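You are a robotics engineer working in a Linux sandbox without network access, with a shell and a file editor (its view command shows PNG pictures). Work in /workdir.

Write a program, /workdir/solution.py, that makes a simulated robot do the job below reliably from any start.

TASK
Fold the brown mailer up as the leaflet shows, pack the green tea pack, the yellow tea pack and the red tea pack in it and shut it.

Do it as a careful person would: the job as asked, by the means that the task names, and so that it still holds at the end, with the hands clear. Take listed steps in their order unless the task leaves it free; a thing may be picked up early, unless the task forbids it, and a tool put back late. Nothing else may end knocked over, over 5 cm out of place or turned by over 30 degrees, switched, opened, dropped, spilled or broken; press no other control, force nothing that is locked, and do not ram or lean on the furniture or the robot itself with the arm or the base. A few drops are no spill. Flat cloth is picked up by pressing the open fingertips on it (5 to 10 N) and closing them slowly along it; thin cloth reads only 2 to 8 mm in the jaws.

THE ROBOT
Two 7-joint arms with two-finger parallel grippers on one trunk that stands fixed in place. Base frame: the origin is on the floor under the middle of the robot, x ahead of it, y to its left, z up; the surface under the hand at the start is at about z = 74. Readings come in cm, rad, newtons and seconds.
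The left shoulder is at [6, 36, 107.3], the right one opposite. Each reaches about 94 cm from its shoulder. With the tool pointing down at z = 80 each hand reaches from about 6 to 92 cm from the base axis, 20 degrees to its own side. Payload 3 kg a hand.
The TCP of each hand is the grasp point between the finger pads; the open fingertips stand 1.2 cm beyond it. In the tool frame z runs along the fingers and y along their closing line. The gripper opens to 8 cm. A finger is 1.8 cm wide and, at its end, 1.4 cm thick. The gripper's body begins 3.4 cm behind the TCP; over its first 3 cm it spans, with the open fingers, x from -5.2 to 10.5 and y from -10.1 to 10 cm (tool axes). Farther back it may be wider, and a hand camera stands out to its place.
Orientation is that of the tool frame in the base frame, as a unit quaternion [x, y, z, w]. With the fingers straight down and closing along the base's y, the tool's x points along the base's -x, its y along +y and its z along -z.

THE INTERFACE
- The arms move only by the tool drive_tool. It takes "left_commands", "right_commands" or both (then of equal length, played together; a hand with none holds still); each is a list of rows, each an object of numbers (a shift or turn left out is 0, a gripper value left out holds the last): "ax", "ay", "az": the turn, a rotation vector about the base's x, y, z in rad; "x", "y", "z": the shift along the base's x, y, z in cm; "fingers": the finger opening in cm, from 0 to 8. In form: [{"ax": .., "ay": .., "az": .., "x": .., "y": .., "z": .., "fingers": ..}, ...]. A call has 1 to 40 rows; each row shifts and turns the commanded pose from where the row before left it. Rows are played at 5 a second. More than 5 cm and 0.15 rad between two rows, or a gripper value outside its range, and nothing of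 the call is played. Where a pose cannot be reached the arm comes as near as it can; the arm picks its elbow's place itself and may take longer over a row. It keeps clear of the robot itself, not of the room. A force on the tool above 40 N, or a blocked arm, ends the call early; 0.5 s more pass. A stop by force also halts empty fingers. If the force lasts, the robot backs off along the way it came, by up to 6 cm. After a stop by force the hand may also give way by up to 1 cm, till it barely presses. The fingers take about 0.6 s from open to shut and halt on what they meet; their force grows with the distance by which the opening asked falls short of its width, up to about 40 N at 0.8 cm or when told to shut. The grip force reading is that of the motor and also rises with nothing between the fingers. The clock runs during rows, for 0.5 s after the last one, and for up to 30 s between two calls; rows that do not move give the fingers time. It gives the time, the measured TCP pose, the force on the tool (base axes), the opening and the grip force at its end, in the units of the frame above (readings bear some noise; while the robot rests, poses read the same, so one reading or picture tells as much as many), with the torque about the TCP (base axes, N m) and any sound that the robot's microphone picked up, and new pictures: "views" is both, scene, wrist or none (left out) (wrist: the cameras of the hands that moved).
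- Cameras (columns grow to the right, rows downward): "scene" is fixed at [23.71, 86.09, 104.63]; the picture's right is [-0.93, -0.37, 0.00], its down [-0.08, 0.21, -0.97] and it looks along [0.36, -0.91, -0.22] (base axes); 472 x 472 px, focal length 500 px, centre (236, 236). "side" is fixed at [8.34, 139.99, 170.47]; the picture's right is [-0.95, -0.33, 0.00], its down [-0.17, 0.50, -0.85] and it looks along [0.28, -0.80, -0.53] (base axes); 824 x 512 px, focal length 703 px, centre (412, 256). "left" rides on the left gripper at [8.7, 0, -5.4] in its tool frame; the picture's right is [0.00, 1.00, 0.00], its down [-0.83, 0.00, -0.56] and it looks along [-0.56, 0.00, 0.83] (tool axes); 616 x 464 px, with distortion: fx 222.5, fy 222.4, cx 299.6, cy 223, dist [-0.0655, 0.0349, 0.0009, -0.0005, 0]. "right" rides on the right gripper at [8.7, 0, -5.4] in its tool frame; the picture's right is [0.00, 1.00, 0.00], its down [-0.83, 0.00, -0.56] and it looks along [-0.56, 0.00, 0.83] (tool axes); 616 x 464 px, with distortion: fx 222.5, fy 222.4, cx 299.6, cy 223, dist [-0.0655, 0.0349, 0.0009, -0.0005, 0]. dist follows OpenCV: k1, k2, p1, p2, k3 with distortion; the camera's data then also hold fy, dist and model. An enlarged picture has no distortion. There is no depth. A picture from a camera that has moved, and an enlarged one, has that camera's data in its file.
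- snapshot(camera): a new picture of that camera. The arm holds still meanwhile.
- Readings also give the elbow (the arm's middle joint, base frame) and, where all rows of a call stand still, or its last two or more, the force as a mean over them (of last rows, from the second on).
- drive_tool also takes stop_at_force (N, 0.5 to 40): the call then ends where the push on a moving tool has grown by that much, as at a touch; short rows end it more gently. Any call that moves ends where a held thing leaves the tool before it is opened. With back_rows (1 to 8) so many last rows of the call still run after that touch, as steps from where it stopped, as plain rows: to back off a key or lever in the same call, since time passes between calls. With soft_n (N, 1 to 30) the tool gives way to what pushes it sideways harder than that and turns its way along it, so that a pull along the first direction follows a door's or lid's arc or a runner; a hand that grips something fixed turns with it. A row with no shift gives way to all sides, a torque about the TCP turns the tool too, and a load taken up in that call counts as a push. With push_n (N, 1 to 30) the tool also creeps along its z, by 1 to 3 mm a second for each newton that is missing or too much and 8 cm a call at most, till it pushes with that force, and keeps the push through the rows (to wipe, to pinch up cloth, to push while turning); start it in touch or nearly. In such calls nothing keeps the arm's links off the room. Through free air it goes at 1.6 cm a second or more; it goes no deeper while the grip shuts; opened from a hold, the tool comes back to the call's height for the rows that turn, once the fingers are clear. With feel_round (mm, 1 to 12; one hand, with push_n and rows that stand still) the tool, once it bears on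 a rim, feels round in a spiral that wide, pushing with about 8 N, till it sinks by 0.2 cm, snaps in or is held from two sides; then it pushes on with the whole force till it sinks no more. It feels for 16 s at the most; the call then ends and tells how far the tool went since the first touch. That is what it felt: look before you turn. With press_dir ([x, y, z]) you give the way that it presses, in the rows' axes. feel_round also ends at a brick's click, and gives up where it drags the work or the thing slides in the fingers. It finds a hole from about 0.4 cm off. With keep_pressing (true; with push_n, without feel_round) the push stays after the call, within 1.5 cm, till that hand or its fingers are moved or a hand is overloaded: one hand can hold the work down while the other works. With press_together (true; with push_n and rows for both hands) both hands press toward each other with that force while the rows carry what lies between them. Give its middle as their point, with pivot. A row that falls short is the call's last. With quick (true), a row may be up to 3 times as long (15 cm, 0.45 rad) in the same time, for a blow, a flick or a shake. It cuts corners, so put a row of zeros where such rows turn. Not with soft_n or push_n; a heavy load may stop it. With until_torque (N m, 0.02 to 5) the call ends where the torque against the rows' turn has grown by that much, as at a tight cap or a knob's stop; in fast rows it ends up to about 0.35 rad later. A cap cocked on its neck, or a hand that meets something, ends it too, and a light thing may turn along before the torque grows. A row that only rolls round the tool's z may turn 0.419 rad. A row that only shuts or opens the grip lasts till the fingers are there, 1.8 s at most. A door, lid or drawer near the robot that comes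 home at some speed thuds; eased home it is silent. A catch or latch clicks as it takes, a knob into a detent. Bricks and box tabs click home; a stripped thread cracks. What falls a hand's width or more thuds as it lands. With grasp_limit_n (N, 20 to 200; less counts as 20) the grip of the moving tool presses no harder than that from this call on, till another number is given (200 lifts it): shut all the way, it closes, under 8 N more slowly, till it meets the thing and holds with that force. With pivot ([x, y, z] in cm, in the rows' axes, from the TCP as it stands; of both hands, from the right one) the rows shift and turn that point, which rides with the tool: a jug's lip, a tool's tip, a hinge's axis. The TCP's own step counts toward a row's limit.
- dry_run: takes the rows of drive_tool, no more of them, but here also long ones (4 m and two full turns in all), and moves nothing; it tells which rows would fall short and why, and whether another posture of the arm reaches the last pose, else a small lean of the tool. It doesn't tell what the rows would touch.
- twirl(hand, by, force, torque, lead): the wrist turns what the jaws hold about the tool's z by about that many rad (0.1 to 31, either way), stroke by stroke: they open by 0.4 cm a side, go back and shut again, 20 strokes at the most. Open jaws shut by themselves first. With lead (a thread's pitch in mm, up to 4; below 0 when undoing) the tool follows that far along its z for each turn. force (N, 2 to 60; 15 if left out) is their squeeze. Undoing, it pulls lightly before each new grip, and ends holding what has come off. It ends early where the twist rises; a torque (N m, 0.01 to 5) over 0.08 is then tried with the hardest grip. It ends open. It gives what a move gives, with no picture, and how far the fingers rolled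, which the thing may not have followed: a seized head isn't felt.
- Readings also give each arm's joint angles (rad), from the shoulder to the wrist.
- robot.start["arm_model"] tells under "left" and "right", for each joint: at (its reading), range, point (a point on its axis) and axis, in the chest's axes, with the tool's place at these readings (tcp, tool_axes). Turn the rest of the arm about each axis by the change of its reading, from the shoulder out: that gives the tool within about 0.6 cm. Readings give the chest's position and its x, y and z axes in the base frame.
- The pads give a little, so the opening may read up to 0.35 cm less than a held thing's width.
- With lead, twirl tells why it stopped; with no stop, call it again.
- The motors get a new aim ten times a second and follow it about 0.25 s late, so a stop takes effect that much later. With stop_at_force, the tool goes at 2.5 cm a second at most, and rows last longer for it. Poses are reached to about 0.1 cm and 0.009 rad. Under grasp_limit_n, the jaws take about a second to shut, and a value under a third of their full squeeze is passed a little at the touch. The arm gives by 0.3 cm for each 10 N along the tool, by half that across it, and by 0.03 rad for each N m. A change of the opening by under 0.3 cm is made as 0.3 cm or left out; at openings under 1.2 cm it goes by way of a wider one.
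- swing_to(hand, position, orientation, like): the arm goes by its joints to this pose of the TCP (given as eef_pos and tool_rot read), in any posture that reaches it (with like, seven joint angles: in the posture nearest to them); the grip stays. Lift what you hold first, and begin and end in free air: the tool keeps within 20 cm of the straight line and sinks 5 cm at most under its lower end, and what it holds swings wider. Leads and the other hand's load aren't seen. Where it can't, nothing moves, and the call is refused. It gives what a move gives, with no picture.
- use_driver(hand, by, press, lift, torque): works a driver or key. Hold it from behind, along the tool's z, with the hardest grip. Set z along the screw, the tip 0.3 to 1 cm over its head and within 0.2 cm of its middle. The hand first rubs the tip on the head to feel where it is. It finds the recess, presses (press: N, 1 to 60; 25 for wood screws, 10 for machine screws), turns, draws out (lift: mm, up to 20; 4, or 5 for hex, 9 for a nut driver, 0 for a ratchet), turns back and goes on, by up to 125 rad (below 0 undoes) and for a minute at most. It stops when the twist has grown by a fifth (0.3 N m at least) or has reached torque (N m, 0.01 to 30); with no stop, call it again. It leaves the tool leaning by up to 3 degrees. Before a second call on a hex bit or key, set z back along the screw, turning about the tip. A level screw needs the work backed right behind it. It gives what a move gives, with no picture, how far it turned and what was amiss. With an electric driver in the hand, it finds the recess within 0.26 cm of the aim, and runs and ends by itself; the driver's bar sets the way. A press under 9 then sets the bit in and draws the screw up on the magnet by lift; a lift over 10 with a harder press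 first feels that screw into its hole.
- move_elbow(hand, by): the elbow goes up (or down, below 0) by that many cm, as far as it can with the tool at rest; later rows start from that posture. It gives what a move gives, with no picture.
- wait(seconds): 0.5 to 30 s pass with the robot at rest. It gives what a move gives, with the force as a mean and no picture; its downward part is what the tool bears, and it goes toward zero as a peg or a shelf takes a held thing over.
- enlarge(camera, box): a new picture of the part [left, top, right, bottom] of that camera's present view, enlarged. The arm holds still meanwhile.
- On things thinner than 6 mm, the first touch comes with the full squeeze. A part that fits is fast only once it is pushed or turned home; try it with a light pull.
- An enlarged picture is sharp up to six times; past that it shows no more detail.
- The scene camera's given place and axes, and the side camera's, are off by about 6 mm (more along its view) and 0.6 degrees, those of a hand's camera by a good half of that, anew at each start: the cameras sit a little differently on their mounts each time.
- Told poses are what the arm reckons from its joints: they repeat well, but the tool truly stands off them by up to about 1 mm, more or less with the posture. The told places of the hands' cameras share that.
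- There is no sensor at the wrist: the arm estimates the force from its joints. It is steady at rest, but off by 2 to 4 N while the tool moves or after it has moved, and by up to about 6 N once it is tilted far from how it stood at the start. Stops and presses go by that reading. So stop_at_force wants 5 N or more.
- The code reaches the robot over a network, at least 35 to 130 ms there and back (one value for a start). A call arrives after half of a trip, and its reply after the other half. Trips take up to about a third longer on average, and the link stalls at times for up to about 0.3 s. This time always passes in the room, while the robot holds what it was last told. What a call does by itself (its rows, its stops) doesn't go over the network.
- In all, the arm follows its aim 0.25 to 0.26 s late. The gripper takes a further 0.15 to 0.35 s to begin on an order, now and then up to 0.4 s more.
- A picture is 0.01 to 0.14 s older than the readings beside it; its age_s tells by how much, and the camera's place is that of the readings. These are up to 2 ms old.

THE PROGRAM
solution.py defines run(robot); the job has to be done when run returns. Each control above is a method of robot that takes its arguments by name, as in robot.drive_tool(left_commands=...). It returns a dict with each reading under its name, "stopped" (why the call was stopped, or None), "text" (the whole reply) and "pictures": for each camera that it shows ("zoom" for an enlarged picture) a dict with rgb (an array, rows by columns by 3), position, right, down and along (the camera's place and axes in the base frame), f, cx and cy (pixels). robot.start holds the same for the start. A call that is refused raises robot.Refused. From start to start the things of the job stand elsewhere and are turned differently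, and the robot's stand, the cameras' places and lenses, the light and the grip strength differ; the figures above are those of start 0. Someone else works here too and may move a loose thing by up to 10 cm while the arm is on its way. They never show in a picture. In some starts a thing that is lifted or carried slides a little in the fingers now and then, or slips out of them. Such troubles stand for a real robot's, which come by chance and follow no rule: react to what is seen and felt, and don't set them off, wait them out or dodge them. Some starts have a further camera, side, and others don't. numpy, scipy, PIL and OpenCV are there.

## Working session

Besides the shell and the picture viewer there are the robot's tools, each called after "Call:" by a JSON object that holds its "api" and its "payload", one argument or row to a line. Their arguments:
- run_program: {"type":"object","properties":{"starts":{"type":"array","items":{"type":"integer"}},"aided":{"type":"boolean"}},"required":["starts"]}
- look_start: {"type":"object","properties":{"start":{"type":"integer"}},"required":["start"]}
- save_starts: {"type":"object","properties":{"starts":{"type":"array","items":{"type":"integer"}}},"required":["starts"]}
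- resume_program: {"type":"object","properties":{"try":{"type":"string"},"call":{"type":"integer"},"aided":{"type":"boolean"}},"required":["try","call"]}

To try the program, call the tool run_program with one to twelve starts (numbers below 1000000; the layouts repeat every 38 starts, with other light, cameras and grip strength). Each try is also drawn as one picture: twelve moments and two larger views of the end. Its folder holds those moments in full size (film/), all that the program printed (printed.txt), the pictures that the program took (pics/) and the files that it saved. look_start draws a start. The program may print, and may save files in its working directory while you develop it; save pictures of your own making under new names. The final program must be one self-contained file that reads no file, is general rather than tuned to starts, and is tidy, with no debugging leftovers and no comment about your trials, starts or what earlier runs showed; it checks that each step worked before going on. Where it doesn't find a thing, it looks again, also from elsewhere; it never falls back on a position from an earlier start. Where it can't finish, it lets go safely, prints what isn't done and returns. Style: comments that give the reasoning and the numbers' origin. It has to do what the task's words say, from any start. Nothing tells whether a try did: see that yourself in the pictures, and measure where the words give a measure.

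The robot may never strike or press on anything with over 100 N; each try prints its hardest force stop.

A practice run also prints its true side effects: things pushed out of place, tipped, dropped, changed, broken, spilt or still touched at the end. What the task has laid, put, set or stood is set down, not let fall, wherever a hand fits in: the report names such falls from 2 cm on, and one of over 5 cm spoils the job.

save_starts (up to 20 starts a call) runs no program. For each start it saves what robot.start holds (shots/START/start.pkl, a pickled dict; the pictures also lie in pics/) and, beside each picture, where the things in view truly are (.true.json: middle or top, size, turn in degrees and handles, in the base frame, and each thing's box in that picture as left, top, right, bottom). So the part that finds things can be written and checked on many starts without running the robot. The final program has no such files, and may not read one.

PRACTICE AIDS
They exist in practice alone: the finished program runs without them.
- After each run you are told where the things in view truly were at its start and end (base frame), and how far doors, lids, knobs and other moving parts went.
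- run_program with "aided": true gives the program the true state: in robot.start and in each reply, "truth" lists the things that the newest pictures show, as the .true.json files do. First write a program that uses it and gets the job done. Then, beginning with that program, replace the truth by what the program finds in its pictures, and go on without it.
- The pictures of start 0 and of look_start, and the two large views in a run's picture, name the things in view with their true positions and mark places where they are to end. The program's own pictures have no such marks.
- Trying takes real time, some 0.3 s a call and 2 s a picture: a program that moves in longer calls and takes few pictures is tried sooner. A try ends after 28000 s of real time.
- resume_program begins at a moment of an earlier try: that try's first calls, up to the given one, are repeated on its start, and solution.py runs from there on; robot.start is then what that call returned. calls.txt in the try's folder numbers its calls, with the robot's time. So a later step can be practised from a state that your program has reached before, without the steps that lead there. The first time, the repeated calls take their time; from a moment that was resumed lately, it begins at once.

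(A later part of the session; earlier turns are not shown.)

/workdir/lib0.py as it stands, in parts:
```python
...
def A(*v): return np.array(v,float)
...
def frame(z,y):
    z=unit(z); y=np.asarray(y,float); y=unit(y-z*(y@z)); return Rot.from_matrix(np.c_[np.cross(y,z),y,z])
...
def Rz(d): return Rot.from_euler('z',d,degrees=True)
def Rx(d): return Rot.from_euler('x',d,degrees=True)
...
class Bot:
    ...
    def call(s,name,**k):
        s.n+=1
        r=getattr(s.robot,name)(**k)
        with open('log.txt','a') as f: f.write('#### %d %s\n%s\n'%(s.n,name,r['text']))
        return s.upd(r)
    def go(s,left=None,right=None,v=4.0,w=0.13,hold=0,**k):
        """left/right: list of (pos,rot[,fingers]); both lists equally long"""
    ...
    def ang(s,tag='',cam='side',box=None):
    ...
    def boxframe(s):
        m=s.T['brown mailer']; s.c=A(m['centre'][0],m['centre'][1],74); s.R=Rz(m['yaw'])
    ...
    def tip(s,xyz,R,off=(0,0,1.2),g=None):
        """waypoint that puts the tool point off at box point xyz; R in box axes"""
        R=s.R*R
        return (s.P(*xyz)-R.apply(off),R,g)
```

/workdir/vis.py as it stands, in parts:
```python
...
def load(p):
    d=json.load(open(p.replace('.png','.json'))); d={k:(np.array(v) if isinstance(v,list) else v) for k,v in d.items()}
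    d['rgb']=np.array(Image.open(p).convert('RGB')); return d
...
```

```bash
cd /workdir; ls; cat lib0.py; cat e.py; cat vis.py mont.py
```

```text
e.py
lib0.py
m1.png
m2.png
mont.py
pics
runs
shots
solution.py
start0
summ.py
vis.py
import numpy as np, time, json
from scipy.spatial.transform import Rotation as Rot, Slerp
def A(*v): return np.array(v,float)
def unit(v): v=np.asarray(v,float); return v/np.linalg.norm(v)
def frame(z,y):
    z=unit(z); y=np.asarray(y,float); y=unit(y-z*(y@z)); return Rot.from_matrix(np.c_[np.cross(y,z),y,z])
DOWN=frame([0,0,-1],[0,1,0])
def Rz(d): return Rot.from_euler('z',d,degrees=True)
def Rx(d): return Rot.from_euler('x',d,degrees=True)
def Ry(d): return Rot.from_euler('y',d,degrees=True)
class Bot:
    def __init__(s,robot):
        s.robot=robot; s.r=robot.start; s.cmd={}; s.n=0; s.T={}
        s.sync(); s.upd(s.r)
    def upd(s,r):
        if 'left_eef_pos' in r: s.r=r
        tr=r.get('truth')
        if tr:
            if isinstance(tr,dict): tr=tr.get('things',tr)
            for t in tr: s.T[t['name']]=dict(t,n=s.n)
        return r
    def sync(s,hands=('left','right')):
        for h in hands: s.cmd[h]=s.pose(h)
    def pose(s,h): return np.array(s.r[h+'_eef_pos'],float),Rot.from_quat(s.r[h+'_tool_rot'])
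    def F(s,h): return np.array(s.r[h+'_wrist_force'])
    def call(s,name,**k):
        s.n+=1
        r=getattr(s.robot,name)(**k)
        with open('log.txt','a') as f: f.write('#### %d %s\n%s\n'%(s.n,name,r['text']))
        return s.upd(r)
    def go(s,left=None,right=None,v=4.0,w=0.13,hold=0,**k):
        """left/right: list of (pos,rot[,fingers]); both lists equally long"""
        W={h:(x if isinstance(x,list) else [x]) for h,x in (('left',left),('right',right)) if x is not None}
        rows={h:[] for h in W}; cur={h:s.cmd[h] for h in W}
        for i in range(max(len(x) for x in W.values())):
            n=1; seg={}
            for h in W:
                t=W[h][min(i,len(W[h])-1)]
                p=cur[h][0] if t[0] is None else np.asarray(t[0],float); R=cur[h][1] if t[1] is None else t[1]
                dp=p-cur[h][0]; dr=(R*cur[h][1].inv()).as_rotvec()
                n=max(n,int(np.ceil(np.linalg.norm(dp)/v-1e-6)),int(np.ceil(np.linalg.norm(dr)/w-1e-6)))
                seg[h]=(dp,dr,t[2] if len(t)>2 else None); cur[h]=(p,R)
            for h,(dp,dr,g) in seg.items():
                for j in range(n):
                    row=dict(zip(('x','y','z','ax','ay','az'),map(float,np.r_[dp,dr]/n)))
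                    if g is not None: row['fingers']=float(g)
                    rows[h].append(row)
        for h in W: rows[h]+=[{'x':0.0}]*hold
        N=len(next(iter(rows.values()))); views=k.pop('views',None)
        for i in range(0,N,40):
            kk=dict(k)
            if views and i+40>=N: kk['views']=views
            r=s.call('drive_tool',**{h+'_commands':rows[h][i:i+40] for h in W},**kk)
            if r['stopped']:
                print('  STOP',s.n,r['stopped']); s.sync(W); return r
        for h in W:
            s.cmd[h]=cur[h]
            if 'push_n' in k or 'soft_n' in k: s.sync([h])
            p,R=s.pose(h); e=np.linalg.norm(p-cur[h][0]); er=(R*cur[h][1].inv()).magnitude()
            if e>1.0 or er>0.05:
                print('  off',s.n,h,(p-cur[h][0]).round(2),round(er,3),s.extra()); s.sync([h])
        return r
    def extra(s):
        return [l for l in s.r['text'].split('\n') if not l.startswith(('t:','left_','right_','chest','left joints','right joints'))]
    def ang(s,tag='',cam='side',box=None):
        if cam and box: s.call('enlarge',camera=cam,box=box)
        elif cam: s.call('snapshot',camera=cam)
        o=[]
        for n,t in sorted(s.T.items()):
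            if 'now' in t and t['n']==s.n and abs(t['now'])>0.6:
                o.append(''.join(w[0] for w in n.split()[2:]).upper()+'=%.0f'%t['now'])
        m=s.T['brown mailer']
        print('[%d]'%s.n,tag,' '.join(o),'|',m['centre'],m['yaw'],m['tilt'],'FL',s.F('left'),'FR',s.F('right'))
    def boxframe(s):
        m=s.T['brown mailer']; s.c=A(m['centre'][0],m['centre'][1],74); s.R=Rz(m['yaw'])
    def P(s,x,y,z): return s.c+s.R.apply([x,y,z])
    def tip(s,xyz,R,off=(0,0,1.2),g=None):
        """waypoint that puts the tool point off at box point xyz; R in box axes"""
        R=s.R*R
        return (s.P(*xyz)-R.apply(off),R,g)
def run(robot):
    b=Bot(robot); b.ang('','right'); b.boxframe()
    D0=frame([0,0,-1],[-1,0,0])
    RR=Rx(25)*D0
    r=4.9
    def arc(a0,a1): return [b.tip((3,-5.91-r*np.cos(a)-.15*np.sin(a),0.15+r*np.sin(a)-.15*np.cos(a)),RR,(-0.9+np.clip(a-2.6,0,.3)*5,0,1.2)) for a in np.radians(np.linspace(a0,a1,2+abs(a1-a0)//8))]
    b.go(right=arc(40,135),hold=2)
    b.go(right=arc(135,50),hold=2); b.ang('back','right')
    for w in ([5],[10],[15],[30],[30,30],[30]*4):
        b.go(right=arc(50,135),hold=2)
        for x in w: b.call('wait',seconds=x)
        b.ang(w,'right')
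        b.go(right=arc(135,50),hold=2); b.ang('back','right')
    for x in range(4): b.call('wait',seconds=30)
    b.ang('rest','right')
import numpy as np, json, cv2
from PIL import Image
def load(p):
    d=json.load(open(p.replace('.png','.json'))); d={k:(np.array(v) if isinstance(v,list) else v) for k,v in d.items()}
    d['rgb']=np.array(Image.open(p).convert('RGB')); return d
def project(c,P):
    P=np.asarray(P,float)-c['position']
    z=P@c['along']; x=P@c['right']/z; y=P@c['down']/z
    if 'dist' in c and c['dist'] is not None:
        k1,k2,p1,p2,k3=c['dist']; r2=x*x+y*y; g=1+k1*r2+k2*r2*r2+k3*r2**3
        x,y=x*g+2*p1*x*y+p2*(r2+2*x*x), y*g+p1*(r2+2*y*y)+2*p2*x*y
    return np.stack([c['f']*x+c['cx'],c.get('fy',c['f'])*y+c['cy']],-1),z
def ortho(c,org,yaw,xr,yr,res,z):
    xs=np.arange(xr[0],xr[1],1/res); ys=np.arange(yr[1],yr[0],-1/res)
    X,Y=np.meshgrid(xs,ys); cs,sn=np.cos(yaw),np.sin(yaw)
    P=np.stack([org[0]+cs*X-sn*Y,org[1]+sn*X+cs*Y,0*X+z],-1)
    uv,d=project(c,P)
    return cv2.remap(c['rgb'],(uv[...,0]-.5).astype('f4'),(uv[...,1]-.5).astype('f4'),cv2.INTER_CUBIC)
import sys
from PIL import Image, ImageDraw
def mont(paths,out,cols=3,rot=False,scale=1.0,label=True):
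    ims=[Image.open(p).convert('RGB') if isinstance(p,str) else Image.fromarray(p) for p in paths]
    if rot: ims=[i.rotate(180) for i in ims]
    if scale!=1: ims=[i.resize((int(i.width*scale),int(i.height*scale)),Image.LANCZOS) for i in ims]
    w=max(i.width for i in ims);h=max(i.height for i in ims)
    W=Image.new('RGB',(w*cols,h*((len(ims)+cols-1)//cols)))
    d=ImageDraw.Draw(W)
    for k,im in enumerate(ims):
        W.paste(im,(w*(k%cols),h*(k//cols)))
        if label and isinstance(paths[k],str): d.text((w*(k%cols)+3,h*(k//cols)+3),paths[k].split('/')[-1],fill=(255,255,0))
    W.save(out)
if __name__=='__main__':
    mont(sys.argv[4:],sys.argv[1],int(sys.argv[2]),scale=float(sys.argv[3]))
```

View /workdir/start0/pics/000_side.png

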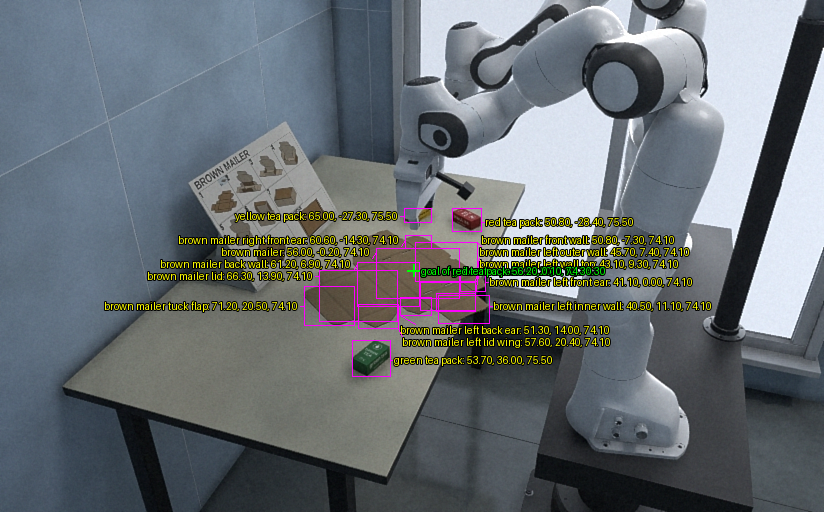

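```bash
cd /workdir; ls runs runs/001*/pics pics | head -120; python -c "
import pickle,json
s=pickle.load(open('shots/0/start.pkl','rb'))
print(s.keys()); print(json.dumps(s['arm_model'])[:3000])"
```

```text
pics:

runs:
003_start0
004_start0
005_start0
006_start3
007_start3
008_start3
009_start3
010_start3
011_start3
012_start3
013_start3
014_start26
015_start26
016_start26
017_start26
018_start26
019_start26
020_start26
dict_keys(['stopped', 'text', 't', 'left_eef_pos', 'left_tool_rot', 'left_wrist_force', 'left_torque', 'left_opening', 'left_finger_force', 'left_joint angles', 'left_elbow', 'right_eef_pos', 'right_tool_rot', 'right_wrist_force', 'right_torque', 'right_opening', 'right_finger_force', 'right_joint angles', 'right_elbow', 'chest position', 'chest axes', 'pictures', 'arm_model'])
{"left": {"at": [0.30718, -0.15289, 0.10769, 2.41519, 0.02059, 0.87825, 0.39881], "range": [[-2.86234, 2.86234], [-1.72788, 1.72788], [-2.86234, 2.86234], [0.10472, 3.03687], [-2.86234, 2.86234], [-0.57596, 3.12414], [-3.64774, 2.07694]], "point": [[6.0, 36.0, 0.0], [6.0, 36.0, 0.0], [1.41, 37.46, 31.23], [8.87, 34.16, 32.48], [40.88, 20.44, 14.32], [40.88, 20.44, 14.32], [48.99, 17.01, 3.62]], "axis": [[0.0, 0.0, -1.0], [0.3023, 0.9532, 0.0], [0.1452, -0.0461, -0.9883], [0.4017, 0.9156, 0.0164], [-0.7091, 0.2997, 0.6383], [0.3897, 0.9209, 0.0005], [-0.0005, -0.0003, 1.0]], "slides": [false, false, false, false, false, false, false], "tcp": [48.99, 17.02, -6.38], "tool_axes": [[-1.0, 0.0015, -0.0005], [0.0015, 1.0, 0.0003], [0.0005, 0.0003, -1.0]]}, "right": {"at": [0.04032, -0.08029, 0.05288, 2.374, 0.00559, 0.84806, 0.08936], "range": [[-2.86234, 2.86234], [-1.72788, 1.72788], [-2.86234, 2.86234], [0.10472, 3.03687], [-2.86234, 2.86234], [-0.57596, 3.12414], [-3.64774, 2.07694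]], "point": [[6.0, -36.0, 0.0], [6.0, -36.0, 0.0], [3.47, -36.1, 31.5], [11.66, -35.33, 32.16], [45.77, -32.23, 12.94], [45.77, -32.23, 12.94], [54.53, -31.45, 2.23]], "axis": [[0.0, 0.0, 1.0], [-0.0404, 0.9992, 0.0], [-0.0801, -0.0032, 0.9968], [-0.093, 0.9957, -0.0042], [0.7468, 0.0669, -0.6617], [-0.0893, 0.996, 0.0], [-0.0003, 0.0, -1.0]], "slides": [false, false, false, false, false, false, false], "tcp": [54.52, -31.45, -7.77], "tool_axes": [[-1.0, -0.0001, 0.0003], [-0.0001, 1.0, 0.0], [-0.0003, 0.0, -1.0]]}}ls: cannot access 'runs/001*/pics': No such file or directory
```

```bash
cd /workdir; ls runs/003_start0 runs/003_start0/pics runs/004_start0/pics runs/005_start0/pics runs/019_start26 runs/019_start26/*/ | head -150; python -c "
import pickle
s=pickle.load(open('shots/0/start.pkl','rb'))
print(s['text'][:1500])
for k,v in s['pictures'].items(): print(k,{a:(b if a!='rgb' else b.shape) for a,b in v.items()})"
```

```text
runs/003_start0:
calls.txt
film
film.png
pics
printed.txt
solution.py

runs/003_start0/pics:
000_left.json
000_left.png
000_right.json
000_right.png
000_scene.json
000_scene.png
000_side.json
000_side.png
001_zoom.json
001_zoom.png
003_right.json
003_right.png
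005_zoom.json
005_zoom.png
006_right.json
006_right.png
007_right.json
007_right.png
008_zoom.json
008_zoom.png

runs/004_start0/pics:
000_left.json
000_left.png
000_right.json
000_right.png
000_scene.json
000_scene.png
000_side.json
000_side.png
004_right.json
004_right.png
005_zoom.json
005_zoom.png
006_zoom.json
006_zoom.png
007_zoom.json
007_zoom.png
008_zoom.json
008_zoom.png
009_zoom.json
009_zoom.png
010_zoom.json
010_zoom.png
011_right.json
011_right.png
013_zoom.json
013_zoom.png
014_zoom.json
014_zoom.png
015_zoom.json
015_zoom.png
016_zoom.json
016_zoom.png
017_zoom.json
017_zoom.png

runs/005_start0/pics:
000_left.json
000_left.png
000_right.json
000_right.png
000_scene.json
000_scene.png
000_side.json
000_side.png
002_right.json
002_right.png
003_right.json
003_right.png
005_zoom.json
005_zoom.png
008_zoom.json
008_zoom.png
009_zoom.json
009_zoom.png
014_zoom.json
014_zoom.png
015_zoom.json
015_zoom.png
018_zoom.json
018_zoom.png

runs/019_start26:
calls.txt
film
film.png
log.txt
pics
printed.txt
solution.py

runs/019_start26/film/:
00_53s.png
01_63s.png
02_63s.png
03_94s.png
04_104s.png
05_110s.png
06_110s.png
07_116s.png
08_129s.png
09_141s.png
10_141s.png
11_141s.png

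runs/019_start26/pics/:
038_right.json
038_right.png
039_right.json
039_right.png
046_right.json
046_right.png
049_right.json
049_right.png
051_right.json
051_right.png
054_right.json
054_right.png
057_right.json
057_right.png
060_right.json
060_right.png
062_right.json
062_right.png
065_right.json
065_right.png
067_right.json
067_right.png
069_right.json
069_right.png
071_right.json
071_right.png
074_right.json
074_right.png
t: 0.0
left_eef_pos: [48.99, 17.03, 100.92]
left_tool_rot: [0.001, 1.0, 0.0, 0.0]
left_wrist_force: [0.0, 0.0, 0.0]
left_torque: [0.0, 0.0, 0.0]
left_opening: 8.0
left_finger_force: 0.1
left_joint angles: [0.307, -0.154, 0.108, 2.416, 0.021, 0.878, 0.398]
left_elbow: [8.92, 34.19, 139.82]
right_eef_pos: [54.51, -31.45, 99.53]
right_tool_rot: [0.0, 1.0, 0.0, 0.0]
right_wrist_force: [0.0, 0.0, 0.0]
right_torque: [0.0, 0.0, 0.0]
right_opening: 8.0
right_finger_force: 0.1
right_joint angles: [0.04, -0.08, 0.052, 2.374, 0.005, 0.848, 0.089]
right_elbow: [11.7, -35.3, 139.5]
chest position: [-0.01, 0.0, 107.29]
chest axes: [[1.0, 0.0, 0.0], [0.0, 1.0, 0.0], [0.0, 0.0, 1.0]]
scene {'position': array([ 23.71,  86.09, 104.63]), 'right': array([-0.9303, -0.3668,  0.    ]), 'down': array([-0.0819,  0.2076, -0.9748]), 'along': array([ 0.3575, -0.9068, -0.2232]), 'f': 500.2, 'cx': 236.0, 'cy': 236.0, 'age_s': 0.077, 'rgb': (472, 472, 3)}
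right {'position': array([ 45.81, -31.4 , 104.82]), 'right': array([ 5.e-04,  1.e+00, -4.e-04]), 'down': array([ 8.278e-01, -2.000e-04,  5.611e-01]), 'along': array([ 5.611e-01, -6.000e-04, -8.278e-01]), 'f': 222.5, 'cx': 299.6, 'cy': 223.0, 'fy': 222.4, 'dist': array([-0.0655,  0.0349,  0.0009, -0.0005,  0.    ]), 'model': 'radial', 'age_s': 0.077, 'rgb': (464, 616, 3)}
left {'position': array([ 40.4 ,  16.96, 106.43]), 'right': array([ 2.2e-03,  1.0e+00, -2.0e-04]), 'down': array([ 0.8276, -0.0017,  0.5614]), 'along': array([ 0.5614, -0.0015, -0.8276]), 'f': 222.5, 'cx': 299.6, 'cy': 223.0, 'fy': 222.4, 'dist': array([-0.0655,  0.0349,  0.0009, -0.0005,  0.    ]), 'model': 'radial', 'age_s': 0.087, 'rgb': (464, 616, 3)}
side {'position': array([  8.34, 139.99, 170.47]), 'right': array([-0.9454, -0.3258,  0.    ]), 'down': array([-0.1719,  0.4989, -0.8494]), 'along': array([ 0.2767, -0.8031, -0.5277]), 'f': 703.4, 'cx': 412.0, 'cy': 256.0, 'age_s': 0.069, 'rgb': (512, 824, 3)}
```

```bash
cd /workdir; python mont.py m1.png 3 0.6 runs/003_start0/pics/005_zoom.png runs/003_start0/pics/008_zoom.png runs/004_start0/pics/00[5-9]_zoom.png runs/004_start0/pics/010_zoom.png; python -c "
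from PIL import Image; print(Image.open('m1.png').size)"
```

```text
(1107, 831)
```

View /workdir/m1.png

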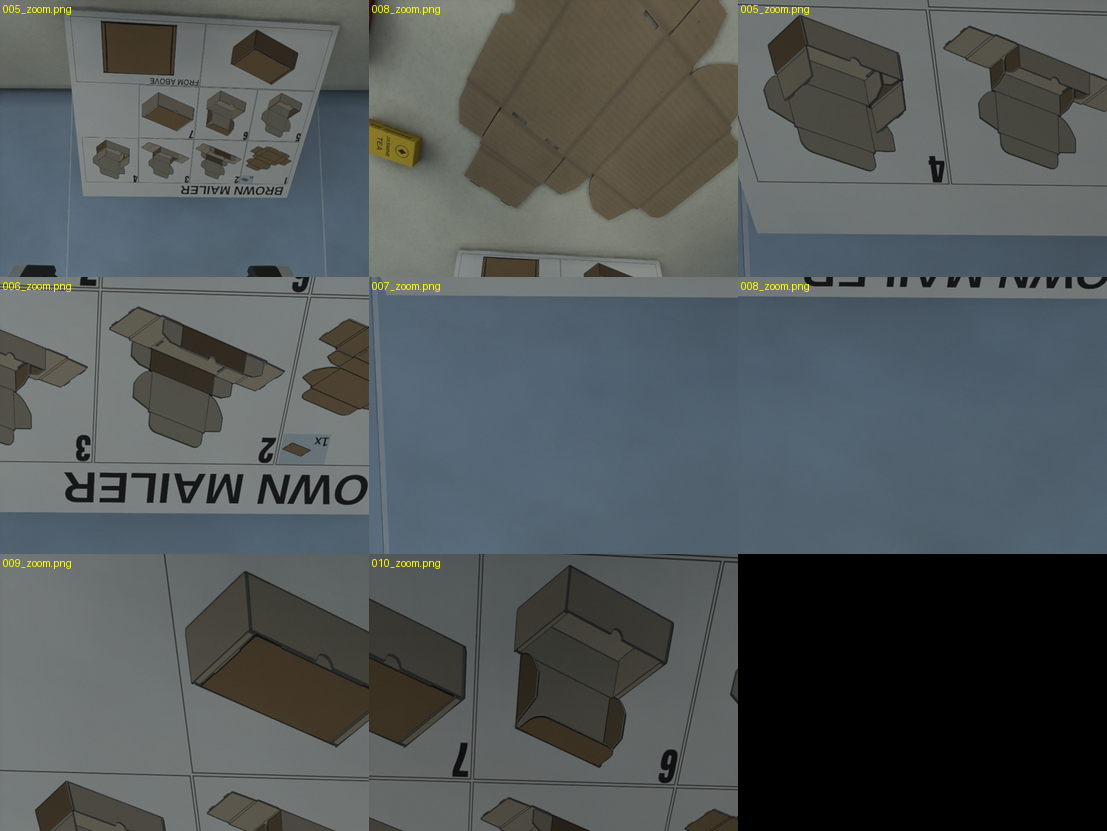

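```bash
cd /workdir; sed -n '/^def run/,$p' runs/019_start26/solution.py; cat runs/019_start26/printed.txt | cut -c1-200; cut -c1-100 runs/019_start26/calls.txt | head -30; grep -A22 '#### 3 ' runs/019_start26/log.txt | cut -c1-200
```

```text
def run(robot):
    b=Bot(robot); b.ang('','right'); b.boxframe()
    D0=frame([0,0,-1],[-1,0,0])
    RL=Rx(-5)*Rz(180)*D0
    RR=Rx(25)*D0
    b.go(left=b.tip((0,-2,1.5),Rx(-25)*Rz(180)*D0,(0.7,0,1.2)),right=b.tip((3,-13,4),RR,(-.9,0,1.2)))
    b.go(left=b.tip((-4,0,1.5),RL,(0.7,0,1.2),g=8))
    b.go(left=b.tip((-4,4.7,1.5),RL,(0.7,0,1.2)))
    b.go(left=b.tip((-4,4.7,0.0),RL,(0.7,0,1.2)),v=0.4,hold=2)
    r=4.9
    def arc(a0,a1): return [b.tip((3,-5.91-r*np.cos(a)-.15*np.sin(a),0.15+r*np.sin(a)-.15*np.cos(a)),RR,(-0.9+np.clip(a-2.6,0,.3)*5,0,1.2)) for a in np.radians(np.linspace(a0,a1,2+abs(a1-a0)//4))]
    b.go(right=arc(30,105),hold=2); b.ang(105,'right')
    b.call('wait',seconds=30); b.ang('30s','right')
    b.go(right=arc(105,35),hold=2); b.ang('back','right')
    b.go(right=arc(35,125),hold=2); b.ang(125,'right')
    b.go(right=arc(125,40),hold=2); b.ang('back','right')
    b.go(right=arc(40,140),hold=2); b.ang(140,'right')
    b.go(right=arc(140,45),hold=2); b.ang('back','right')
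    b.go(right=arc(45,155),hold=2); b.ang(155,'right')
    b.go(left=[b.tip((-4,4.7,1.5),RL,(0.7,0,1.2)),b.tip((-20,8,8),RL,(0.7,0,1.2))]); b.ang('released','right')
    b.go(right=arc(155,165),hold=2); b.ang(165,'right')
    b.go(right=arc(165,176),hold=2); b.ang(176,'right')
    b.go(right=arc(176,50),hold=2); b.ang('back','right')
[1]  FW=50 | [59.4, -10.1, 74.1] -89.0 0 FL [3.7 3.1 4.8] FR [-1.9  1.   0.3]
[7] 105 FW=101 | [59.6, -10.1, 74.2] -89.0 0 FL [-0.2  3.2 12.9] FR [-7.2  0.3  2.4]
[9] 30s FW=101 | [59.7, -10.1, 74.1] -89.0 0 FL [ 1.5  2.4 12.6] FR [-6.3  0.   2.2]
[11] back FW=59 | [59.7, -10.1, 74.1] -89.0 0 FL [ 1.6  2.5 12.6] FR [-2.9  1.3  2.7]
[13] 125 FW=121 | [59.7, -10.1, 74.1] -89.0 0 FL [ 1.8  2.4 12.4] FR [-7.5 -0.6  4.2]
[15] back FW=65 | [59.7, -10.1, 74.1] -89.0 0 FL [ 1.5  2.6 12.7] FR [-1.5  0.   1.5]
[17] 140 FW=136 LFE=-3 RFE=-3 | [59.7, -10.1, 74.1] -89.0 0 FL [ 2.2  2.2 12.3] FR [-8.1  0.5  6.2]
[19] back FW=73 LFE=-1 RFE=-1 | [59.7, -10.1, 74.1] -89.0 0 FL [ 1.7  2.3 12.6] FR [-2.2  0.8  2. ]
  STOP 20 stopped in row 29 (left hand): the force on the tool passed its limit at 40 N (the readings are from after the stop); the commanded pose is now the measured one
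[21] 155 FW=138 LFE=-6 RFE=-6 | [60.0, -10.2, 74.1] -88.0 0 FL [ 2.1  2.3 -1.7] FR [-2.8  0.4  5. ]
[23] released FW=138 LFE=-5 RFE=-5 | [60.0, -10.2, 74.1] -88.0 0 FL [1.9 3.8 0.1] FR [-3.3 -1.5  5.1]
[25] 165 FW=146 LFE=-19 RFE=-19 | [61.4, -10.1, 74.1] -89.0 0 FL [ 2.9  3.2 -0.7] FR [-10.6   0.5  21.5]
  STOP 26 stopped in row 6 (right hand): the force on the tool passed its limit at 40 N (the readings are from after the stop); the commanded pose is now the measured one
[27] 176 FW=146 LFE=-23 RFE=-23 | [61.8, -10.1, 74.1] -89.0 0 FL [ 2.   3.5 -1. ] FR [-4.2  0.9  8.9]
[29] back FW=85 LFE=-10 RFE=-10 | [63.0, -10.1, 74.1] -88.0 0 FL [ 2.3  3.5 -1.2] FR [-2.   1.6  2.5]
1 3.3 s drive_tool
2 6.5 s drive_tool
3 8.0 s drive_tool
4 9.8 s drive_tool
5 11.1 s drive_tool
6 11.2 s snapshot
7 13.1 s drive_tool
8 13.2 s snapshot
9 15.1 s drive_tool
10 15.2 s snapshot
11 18.1 s drive_tool
12 18.2 s snapshot
13 21.1 s drive_tool
14 21.2 s snapshot
15 25.7 s drive_tool
16 25.8 s snapshot
17 29.7 s drive_tool
18 29.8 s snapshot
19 35.3 s drive_tool
20 35.4 s snapshot
21 40.3 s drive_tool
22 40.4 s snapshot
23 46.1 s drive_tool
24 46.2 s snapshot
25 51.9 s drive_tool
26 52.0 s snapshot
27 53.3 s drive_tool
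28 53.4 s snapshot
29 53.4 s snapshot
30 54.2 s drive_tool
#### 3 drive_tool
t: 55.3
left_eef_pos: [58.56, -6.06, 76.44]
left_tool_rot: [0.999, 0.007, -0.048, 0.0]
left_wrist_force: [1.6, 3.5, -2.1]
left_torque: [-0.36, 0.17, 0.07]
left_opening: 8.01
left_finger_force: 0.0
left_joint angles: [0.211, 0.955, 0.538, 1.574, -0.52, 0.845, -2.187]
left_elbow: [34.3, 25.62, 119.8]
right_eef_pos: [45.14, -13.37, 78.74]
right_tool_rot: [-0.007, 0.976, 0.001, 0.217]
right_wrist_force: [-3.7, -0.6, 2.1]
right_torque: [-0.05, -0.43, 0.18]
right_opening: 0.0
right_finger_force: 24.1
right_joint angles: [-1.712, -0.611, 2.248, 2.66, -0.576, -0.34, 1.286]
right_elbow: [15.51, -14.81, 130.19]
left joints allow a turn about the tool's z of: [1.571, -4.887]
chest position: [-0.01, -0.01, 107.3]
chest axes: [[1.0, 0.0, 0.0], [0.0, 1.0, 0.0], [0.0, 0.0, 1.0]]
#### 4 drive_tool
t: 56.3
```

```bash
cd /workdir; sed -n '/^def run/,$p' runs/017_start26/solution.py; cat runs/017_start26/printed.txt | cut -c1-200; python - <<'E'
import json
d=json.load(open('shots/26/pics/000_side.true.json'))
d=d if isinstance(d,list) else d.get('things',d)
for t in d: print(t)
E
```

```text
def run(robot):
    b=Bot(robot); b.boxframe()
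    D0=frame([0,0,-1],[-1,0,0])
    RL=Rx(-25)*Rz(180)*D0
    RR=Rx(25)*D0; off=(-0.9,0,0.2)
    b.go(left=b.tip((0,-1,14),Rz(-90)*D0,g=4),right=b.tip((3,-18,12),RR,g=0))
    b.go(left=b.tip((0,-1,14),RL,g=4))
    b.go(left=b.tip((0,-2,1.5),RL,(0.7,0,1.2)),right=b.tip((3,-13,0),RR,off))
    b.go(left=b.tip((0,-2,0.05),RL,(0.7,0,1.2)),v=0.4,hold=2)
    b.go(right=b.tip((3,-11.7,0),RR,off),hold=2,v=1)
    b.ang('under','right')
    r=5.4; a0=0
    def arc(a0,a1): return [b.tip((3,-5.91-r*np.cos(a)-.15*np.sin(a),0.15+r*np.sin(a)-.15*np.cos(a)),RR,(-0.9,0,0.0+np.clip((a-.9)*3,0,1.2))) for a in np.radians(np.linspace(a0,a1,2+abs(a1-a0)//4))]
    for a1 in (10,0,30,0,60,10,90,20,105,20):
        b.go(right=arc(a0,a1),hold=3)
        b.ang(a1,'right'); a0=a1
    b.go(right=b.tip((3,-14,5),RR,off),hold=2)
    b.ang('free','right')
    b.call('wait',seconds=30); b.ang('30s','right')
[6] under  | [59.1, -10.1, 74.1] -91.0 0 FL [-1.3  4.6  6.9] FR [-4.2  0.7  1.6]
[8] 10 FW=8 | [59.2, -10.1, 74.1] -90.0 0 FL [2.2 2.4 5.2] FR [-5.6 -0.3 -1.6]
[10] 0 FW=2 | [59.2, -10.1, 74.1] -90.0 0 FL [2.  2.3 5.2] FR [-4.9  1.3  1.9]
[12] 30 BW=1 FW=24 | [59.3, -10.1, 74.2] -90.0 1 FL [3.9 2.4 6.1] FR [-6.9  0.8 -2.9]
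[14] 0 FW=8 | [59.3, -10.1, 74.1] -90.0 0 FL [3.8 2.  4.3] FR [-1.7  0.2  3.5]
[16] 60 FW=53 | [59.5, -10.0, 74.2] -90.0 0 FL [5.3 2.9 4.6] FR [-6.2 -0.1 -3.2]
[18] 10 FW=25 | [59.5, -10.0, 74.1] -90.0 0 FL [4.1 3.1 4.6] FR [-1.5 -0.5  2.2]
[20] 90 FW=82 | [59.5, -10.1, 74.1] -89.0 0 FL [4.6 2.7 4.4] FR [-7.1  0.4  0.5]
[22] 20 FW=41 | [59.5, -10.1, 74.1] -89.0 0 FL [4.  2.8 4.7] FR [-1.5  1.4  1.8]
[24] 105 FW=98 | [59.5, -10.1, 74.1] -89.0 0 FL [3.9 2.9 4.6] FR [-7.2  0.3  1.8]
[26] 20 FW=50 | [59.5, -10.1, 74.1] -89.0 0 FL [3.7 3.  4.7] FR [-1.3  1.   2.5]
[28] free FW=50 | [59.4, -10.1, 74.1] -89.0 0 FL [3.7 3.  4.8] FR [-1.9  1.1  0.3]
[30] 30s FW=50 | [59.4, -10.1, 74.1] -89.0 0 FL [3.3 3.2 5.2] FR [-1.8  0.8  0.1]
{'name': 'brown mailer', 'centre': [59.0, -10.0, 74.1], 'size': [19.6, 11.8, 0.3], 'yaw': -91.0, 'tilt': 0, 'foot_top_z': [74.0, 74.3], 'box': [275, 282, 384, 402]}
{'name': 'green tea pack', 'centre': [79.3, 19.6, 75.5], 'size': [4.0, 7.6, 3.0], 'yaw': -99.0, 'tilt': 0, 'foot_top_z': [74.0, 77.0], 'box': [343, 169, 384, 200]}
{'name': 'brown mailer inside', 'top': [59.4, -10.0, 74.3], 'size': [15.2, 9.1], 'yaw': -91.0}
{'name': 'yellow tea pack', 'centre': [70.9, -37.1, 75.5], 'size': [4.0, 7.6, 3.0], 'yaw': 90.0, 'tilt': 0, 'foot_top_z': [74.0, 77.0], 'box': [442, 416, 503, 471]}
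{'name': 'red tea pack', 'centre': [87.6, -27.3, 75.5], 'size': [4.0, 7.6, 3.0], 'yaw': 176.0, 'tilt': 0, 'foot_top_z': [74.0, 77.0], 'box': [505, 318, 553, 372]}
{'name': 'brown mailer left inner wall', 'centre': [59.3, 9.1, 74.1], 'handles': [[59.3, 11.2, 74.1]], 'moves': 'turns', 'axis': [1.0, -0.01, 0.0], 'pivot': [59.2, 6.3, 74.1], 'now': 0.0, 'shut_open': [90.0, 0.0], 'box': [258, 238, 323, 279]}
{'name': 'brown mailer left wall top', 'centre': [59.2, 5.9, 74.1], 'moves': 'turns', 'axis': [1.0, -0.01, 0.0], 'pivot': [59.2, 5.6, 74.1], 'now': 0.0, 'shut_open': [90.0, 0.0], 'box': [266, 258, 325, 282]}
{'name': 'brown mailer left front ear', 'centre': [50.5, 2.2, 74.1], 'handles': [[50.9, 4.3, 74.1]], 'moves': 'turns', 'axis': [1.0, -0.01, 0.0], 'pivot': [50.3, -0.4, 74.1], 'now': -0.0, 'shut_open': [90.0, 0.0], 'box': [241, 287, 274, 320]}
{'name': 'brown mailer left outer wall', 'centre': [59.2, 2.7, 74.1], 'moves': 'turns', 'axis': [1.0, -0.01, 0.0], 'pivot': [59.2, -0.2, 74.1], 'now': -0.0, 'shut_open': [90.0, 0.0], 'box': [265, 259, 338, 306]}
{'name': 'brown mailer left back ear', 'centre': [67.8, 2.0, 74.1], 'handles': [[67.5, 4.0, 74.1]], 'moves': 'turns', 'axis': [1.0, -0.01, 0.0], 'pivot': [68.0, -0.7, 74.1], 'now': 0.0, 'shut_open': [90.0, 0.0], 'box': [330, 255, 366, 283]}
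{'name': 'brown mailer front wall', 'centre': [50.3, -9.9, 74.1], 'moves': 'turns', 'axis': [0.01, 1.0, 0.0], 'pivot': [53.1, -10.0, 74.1], 'now': -0.0, 'shut_open': [90.0, 0.0], 'box': [243, 308, 314, 416]}
{'name': 'brown mailer right front ear', 'centre': [50.2, -22.0, 74.1], 'handles': [[50.6, -24.1, 74.1]], 'moves': 'turns', 'axis': [-1.0, 0.01, 0.0], 'pivot': [50.0, -19.4, 74.1], 'now': -0.0, 'shut_open': [90.0, 0.0], 'box': [279, 400, 324, 443]}
{'name': 'brown mailer right inner wall', 'centre': [58.8, -29.2, 74.1], 'handles': [[58.8, -31.3, 74.1]], 'moves': 'turns', 'axis': [-1.0, 0.01, 0.0], 'pivot': [58.8, -26.3, 74.1], 'now': 0.0, 'shut_open': [90.0, 0.0], 'box': [332, 405, 415, 471]}
{'name': 'brown mailer right wall top', 'centre': [58.8, -26.0, 74.1], 'moves': 'turns', 'axis': [-1.0, 0.01, 0.0], 'pivot': [58.8, -25.7, 74.1], 'now': 0.0, 'shut_open': [90.0, 0.0], 'box': [330, 401, 400, 437]}
{'name': 'brown mailer back wall', 'centre': [67.8, -10.1, 74.1], 'moves': 'turns', 'axis': [-0.01, -1.0, 0.0], 'pivot': [64.9, -10.1, 74.1], 'now': -0.0, 'shut_open': [90.0, 0.0], 'box': [339, 272, 415, 369]}
{'name': 'brown mailer left lid wing', 'centre': [76.7, 0.6, 74.1], 'handles': [[78.0, 2.5, 74.1]], 'moves': 'turns', 'axis': [1.0, -0.01, 0.0], 'pivot': [76.4, -1.6, 74.1], 'now': 0.0, 'shut_open': [90.0, 0.0], 'box': [370, 240, 421, 274]}
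```

```bash
cd /workdir; cat > e.py <<'E'
def run(robot):
    b=Bot(robot); b.ang('','right'); b.boxframe()
    D0=frame([0,0,-1],[-1,0,0])
    RL=Rx(-5)*Rz(180)*D0
    RR=Rx(25)*D0
    b.c=A(59.4,-10.1,74)
    r=4.9
    def arc(a0,a1): return [b.tip((3,-5.91-r*np.cos(a)-.15*np.sin(a),0.15+r*np.sin(a)-.15*np.cos(a)),RR,(-0.9,0,1.2)) for a in np.radians(np.linspace(a0,a1,2+abs(a1-a0)//10))]
    for w in ([30],[30]*2,[30]*4):
        for x in w: b.call('wait',seconds=x)
        b.ang(sum(w),'right')
        b.go(right=arc(105,45),hold=2); b.ang('back','right')
        b.go(right=arc(45,105),hold=2)
    b.go(right=arc(105,45),hold=2)
    b.go(left=[b.tip((-4,4.7,3),RL,(0.7,0,1.2)),b.tip((-25,4,20),RL,(0.7,0,1.2))],right=[b.tip((3,-13,6),RR,(-.9,0,1.2)),b.tip((3,-10,14),RR,(-.9,0,1.2))])
    b.ang('free','right'); b.boxframe()
    th=b.T['brown mailer front wall']['now']
    def pin(th,r,g=None):
        a=np.radians(th); u=A(0,-np.cos(a),np.sin(a)); n=A(0,np.sin(a),np.cos(a))
        return b.tip(A(3,-5.91,.15)+r*u,frame(-u,n),g=g)
    b.go(right=pin(90,12,4)); b.go(right=[pin(th,8),pin(th,4.0)]); b.go(right=pin(th,4.0,0),hold=4); b.ang('pinch','right')
    a0=th
    for w in ([],[5],[10],[15],[30],[30]*2,[30]*4):
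        b.go(right=[pin(a,4,0) for a in np.linspace(a0,125,8)],hold=2)
        for x in w: b.call('wait',seconds=x)
        b.ang(sum(w),'right')
        b.go(right=[pin(a,4) for a in np.linspace(125,85,8)]); b.go(right=pin(85,4,7),hold=4); b.ang('back','right'); a0=85
        b.go(right=pin(85,4,0),hold=4)
    b.go(right=pin(85,4,7),hold=4)
    for i in range(3):
        for x in range(4): b.call('wait',seconds=30)
        b.ang('rest','right')
E
cat lib0.py e.py > solution.py
```

```text
(no output)
```

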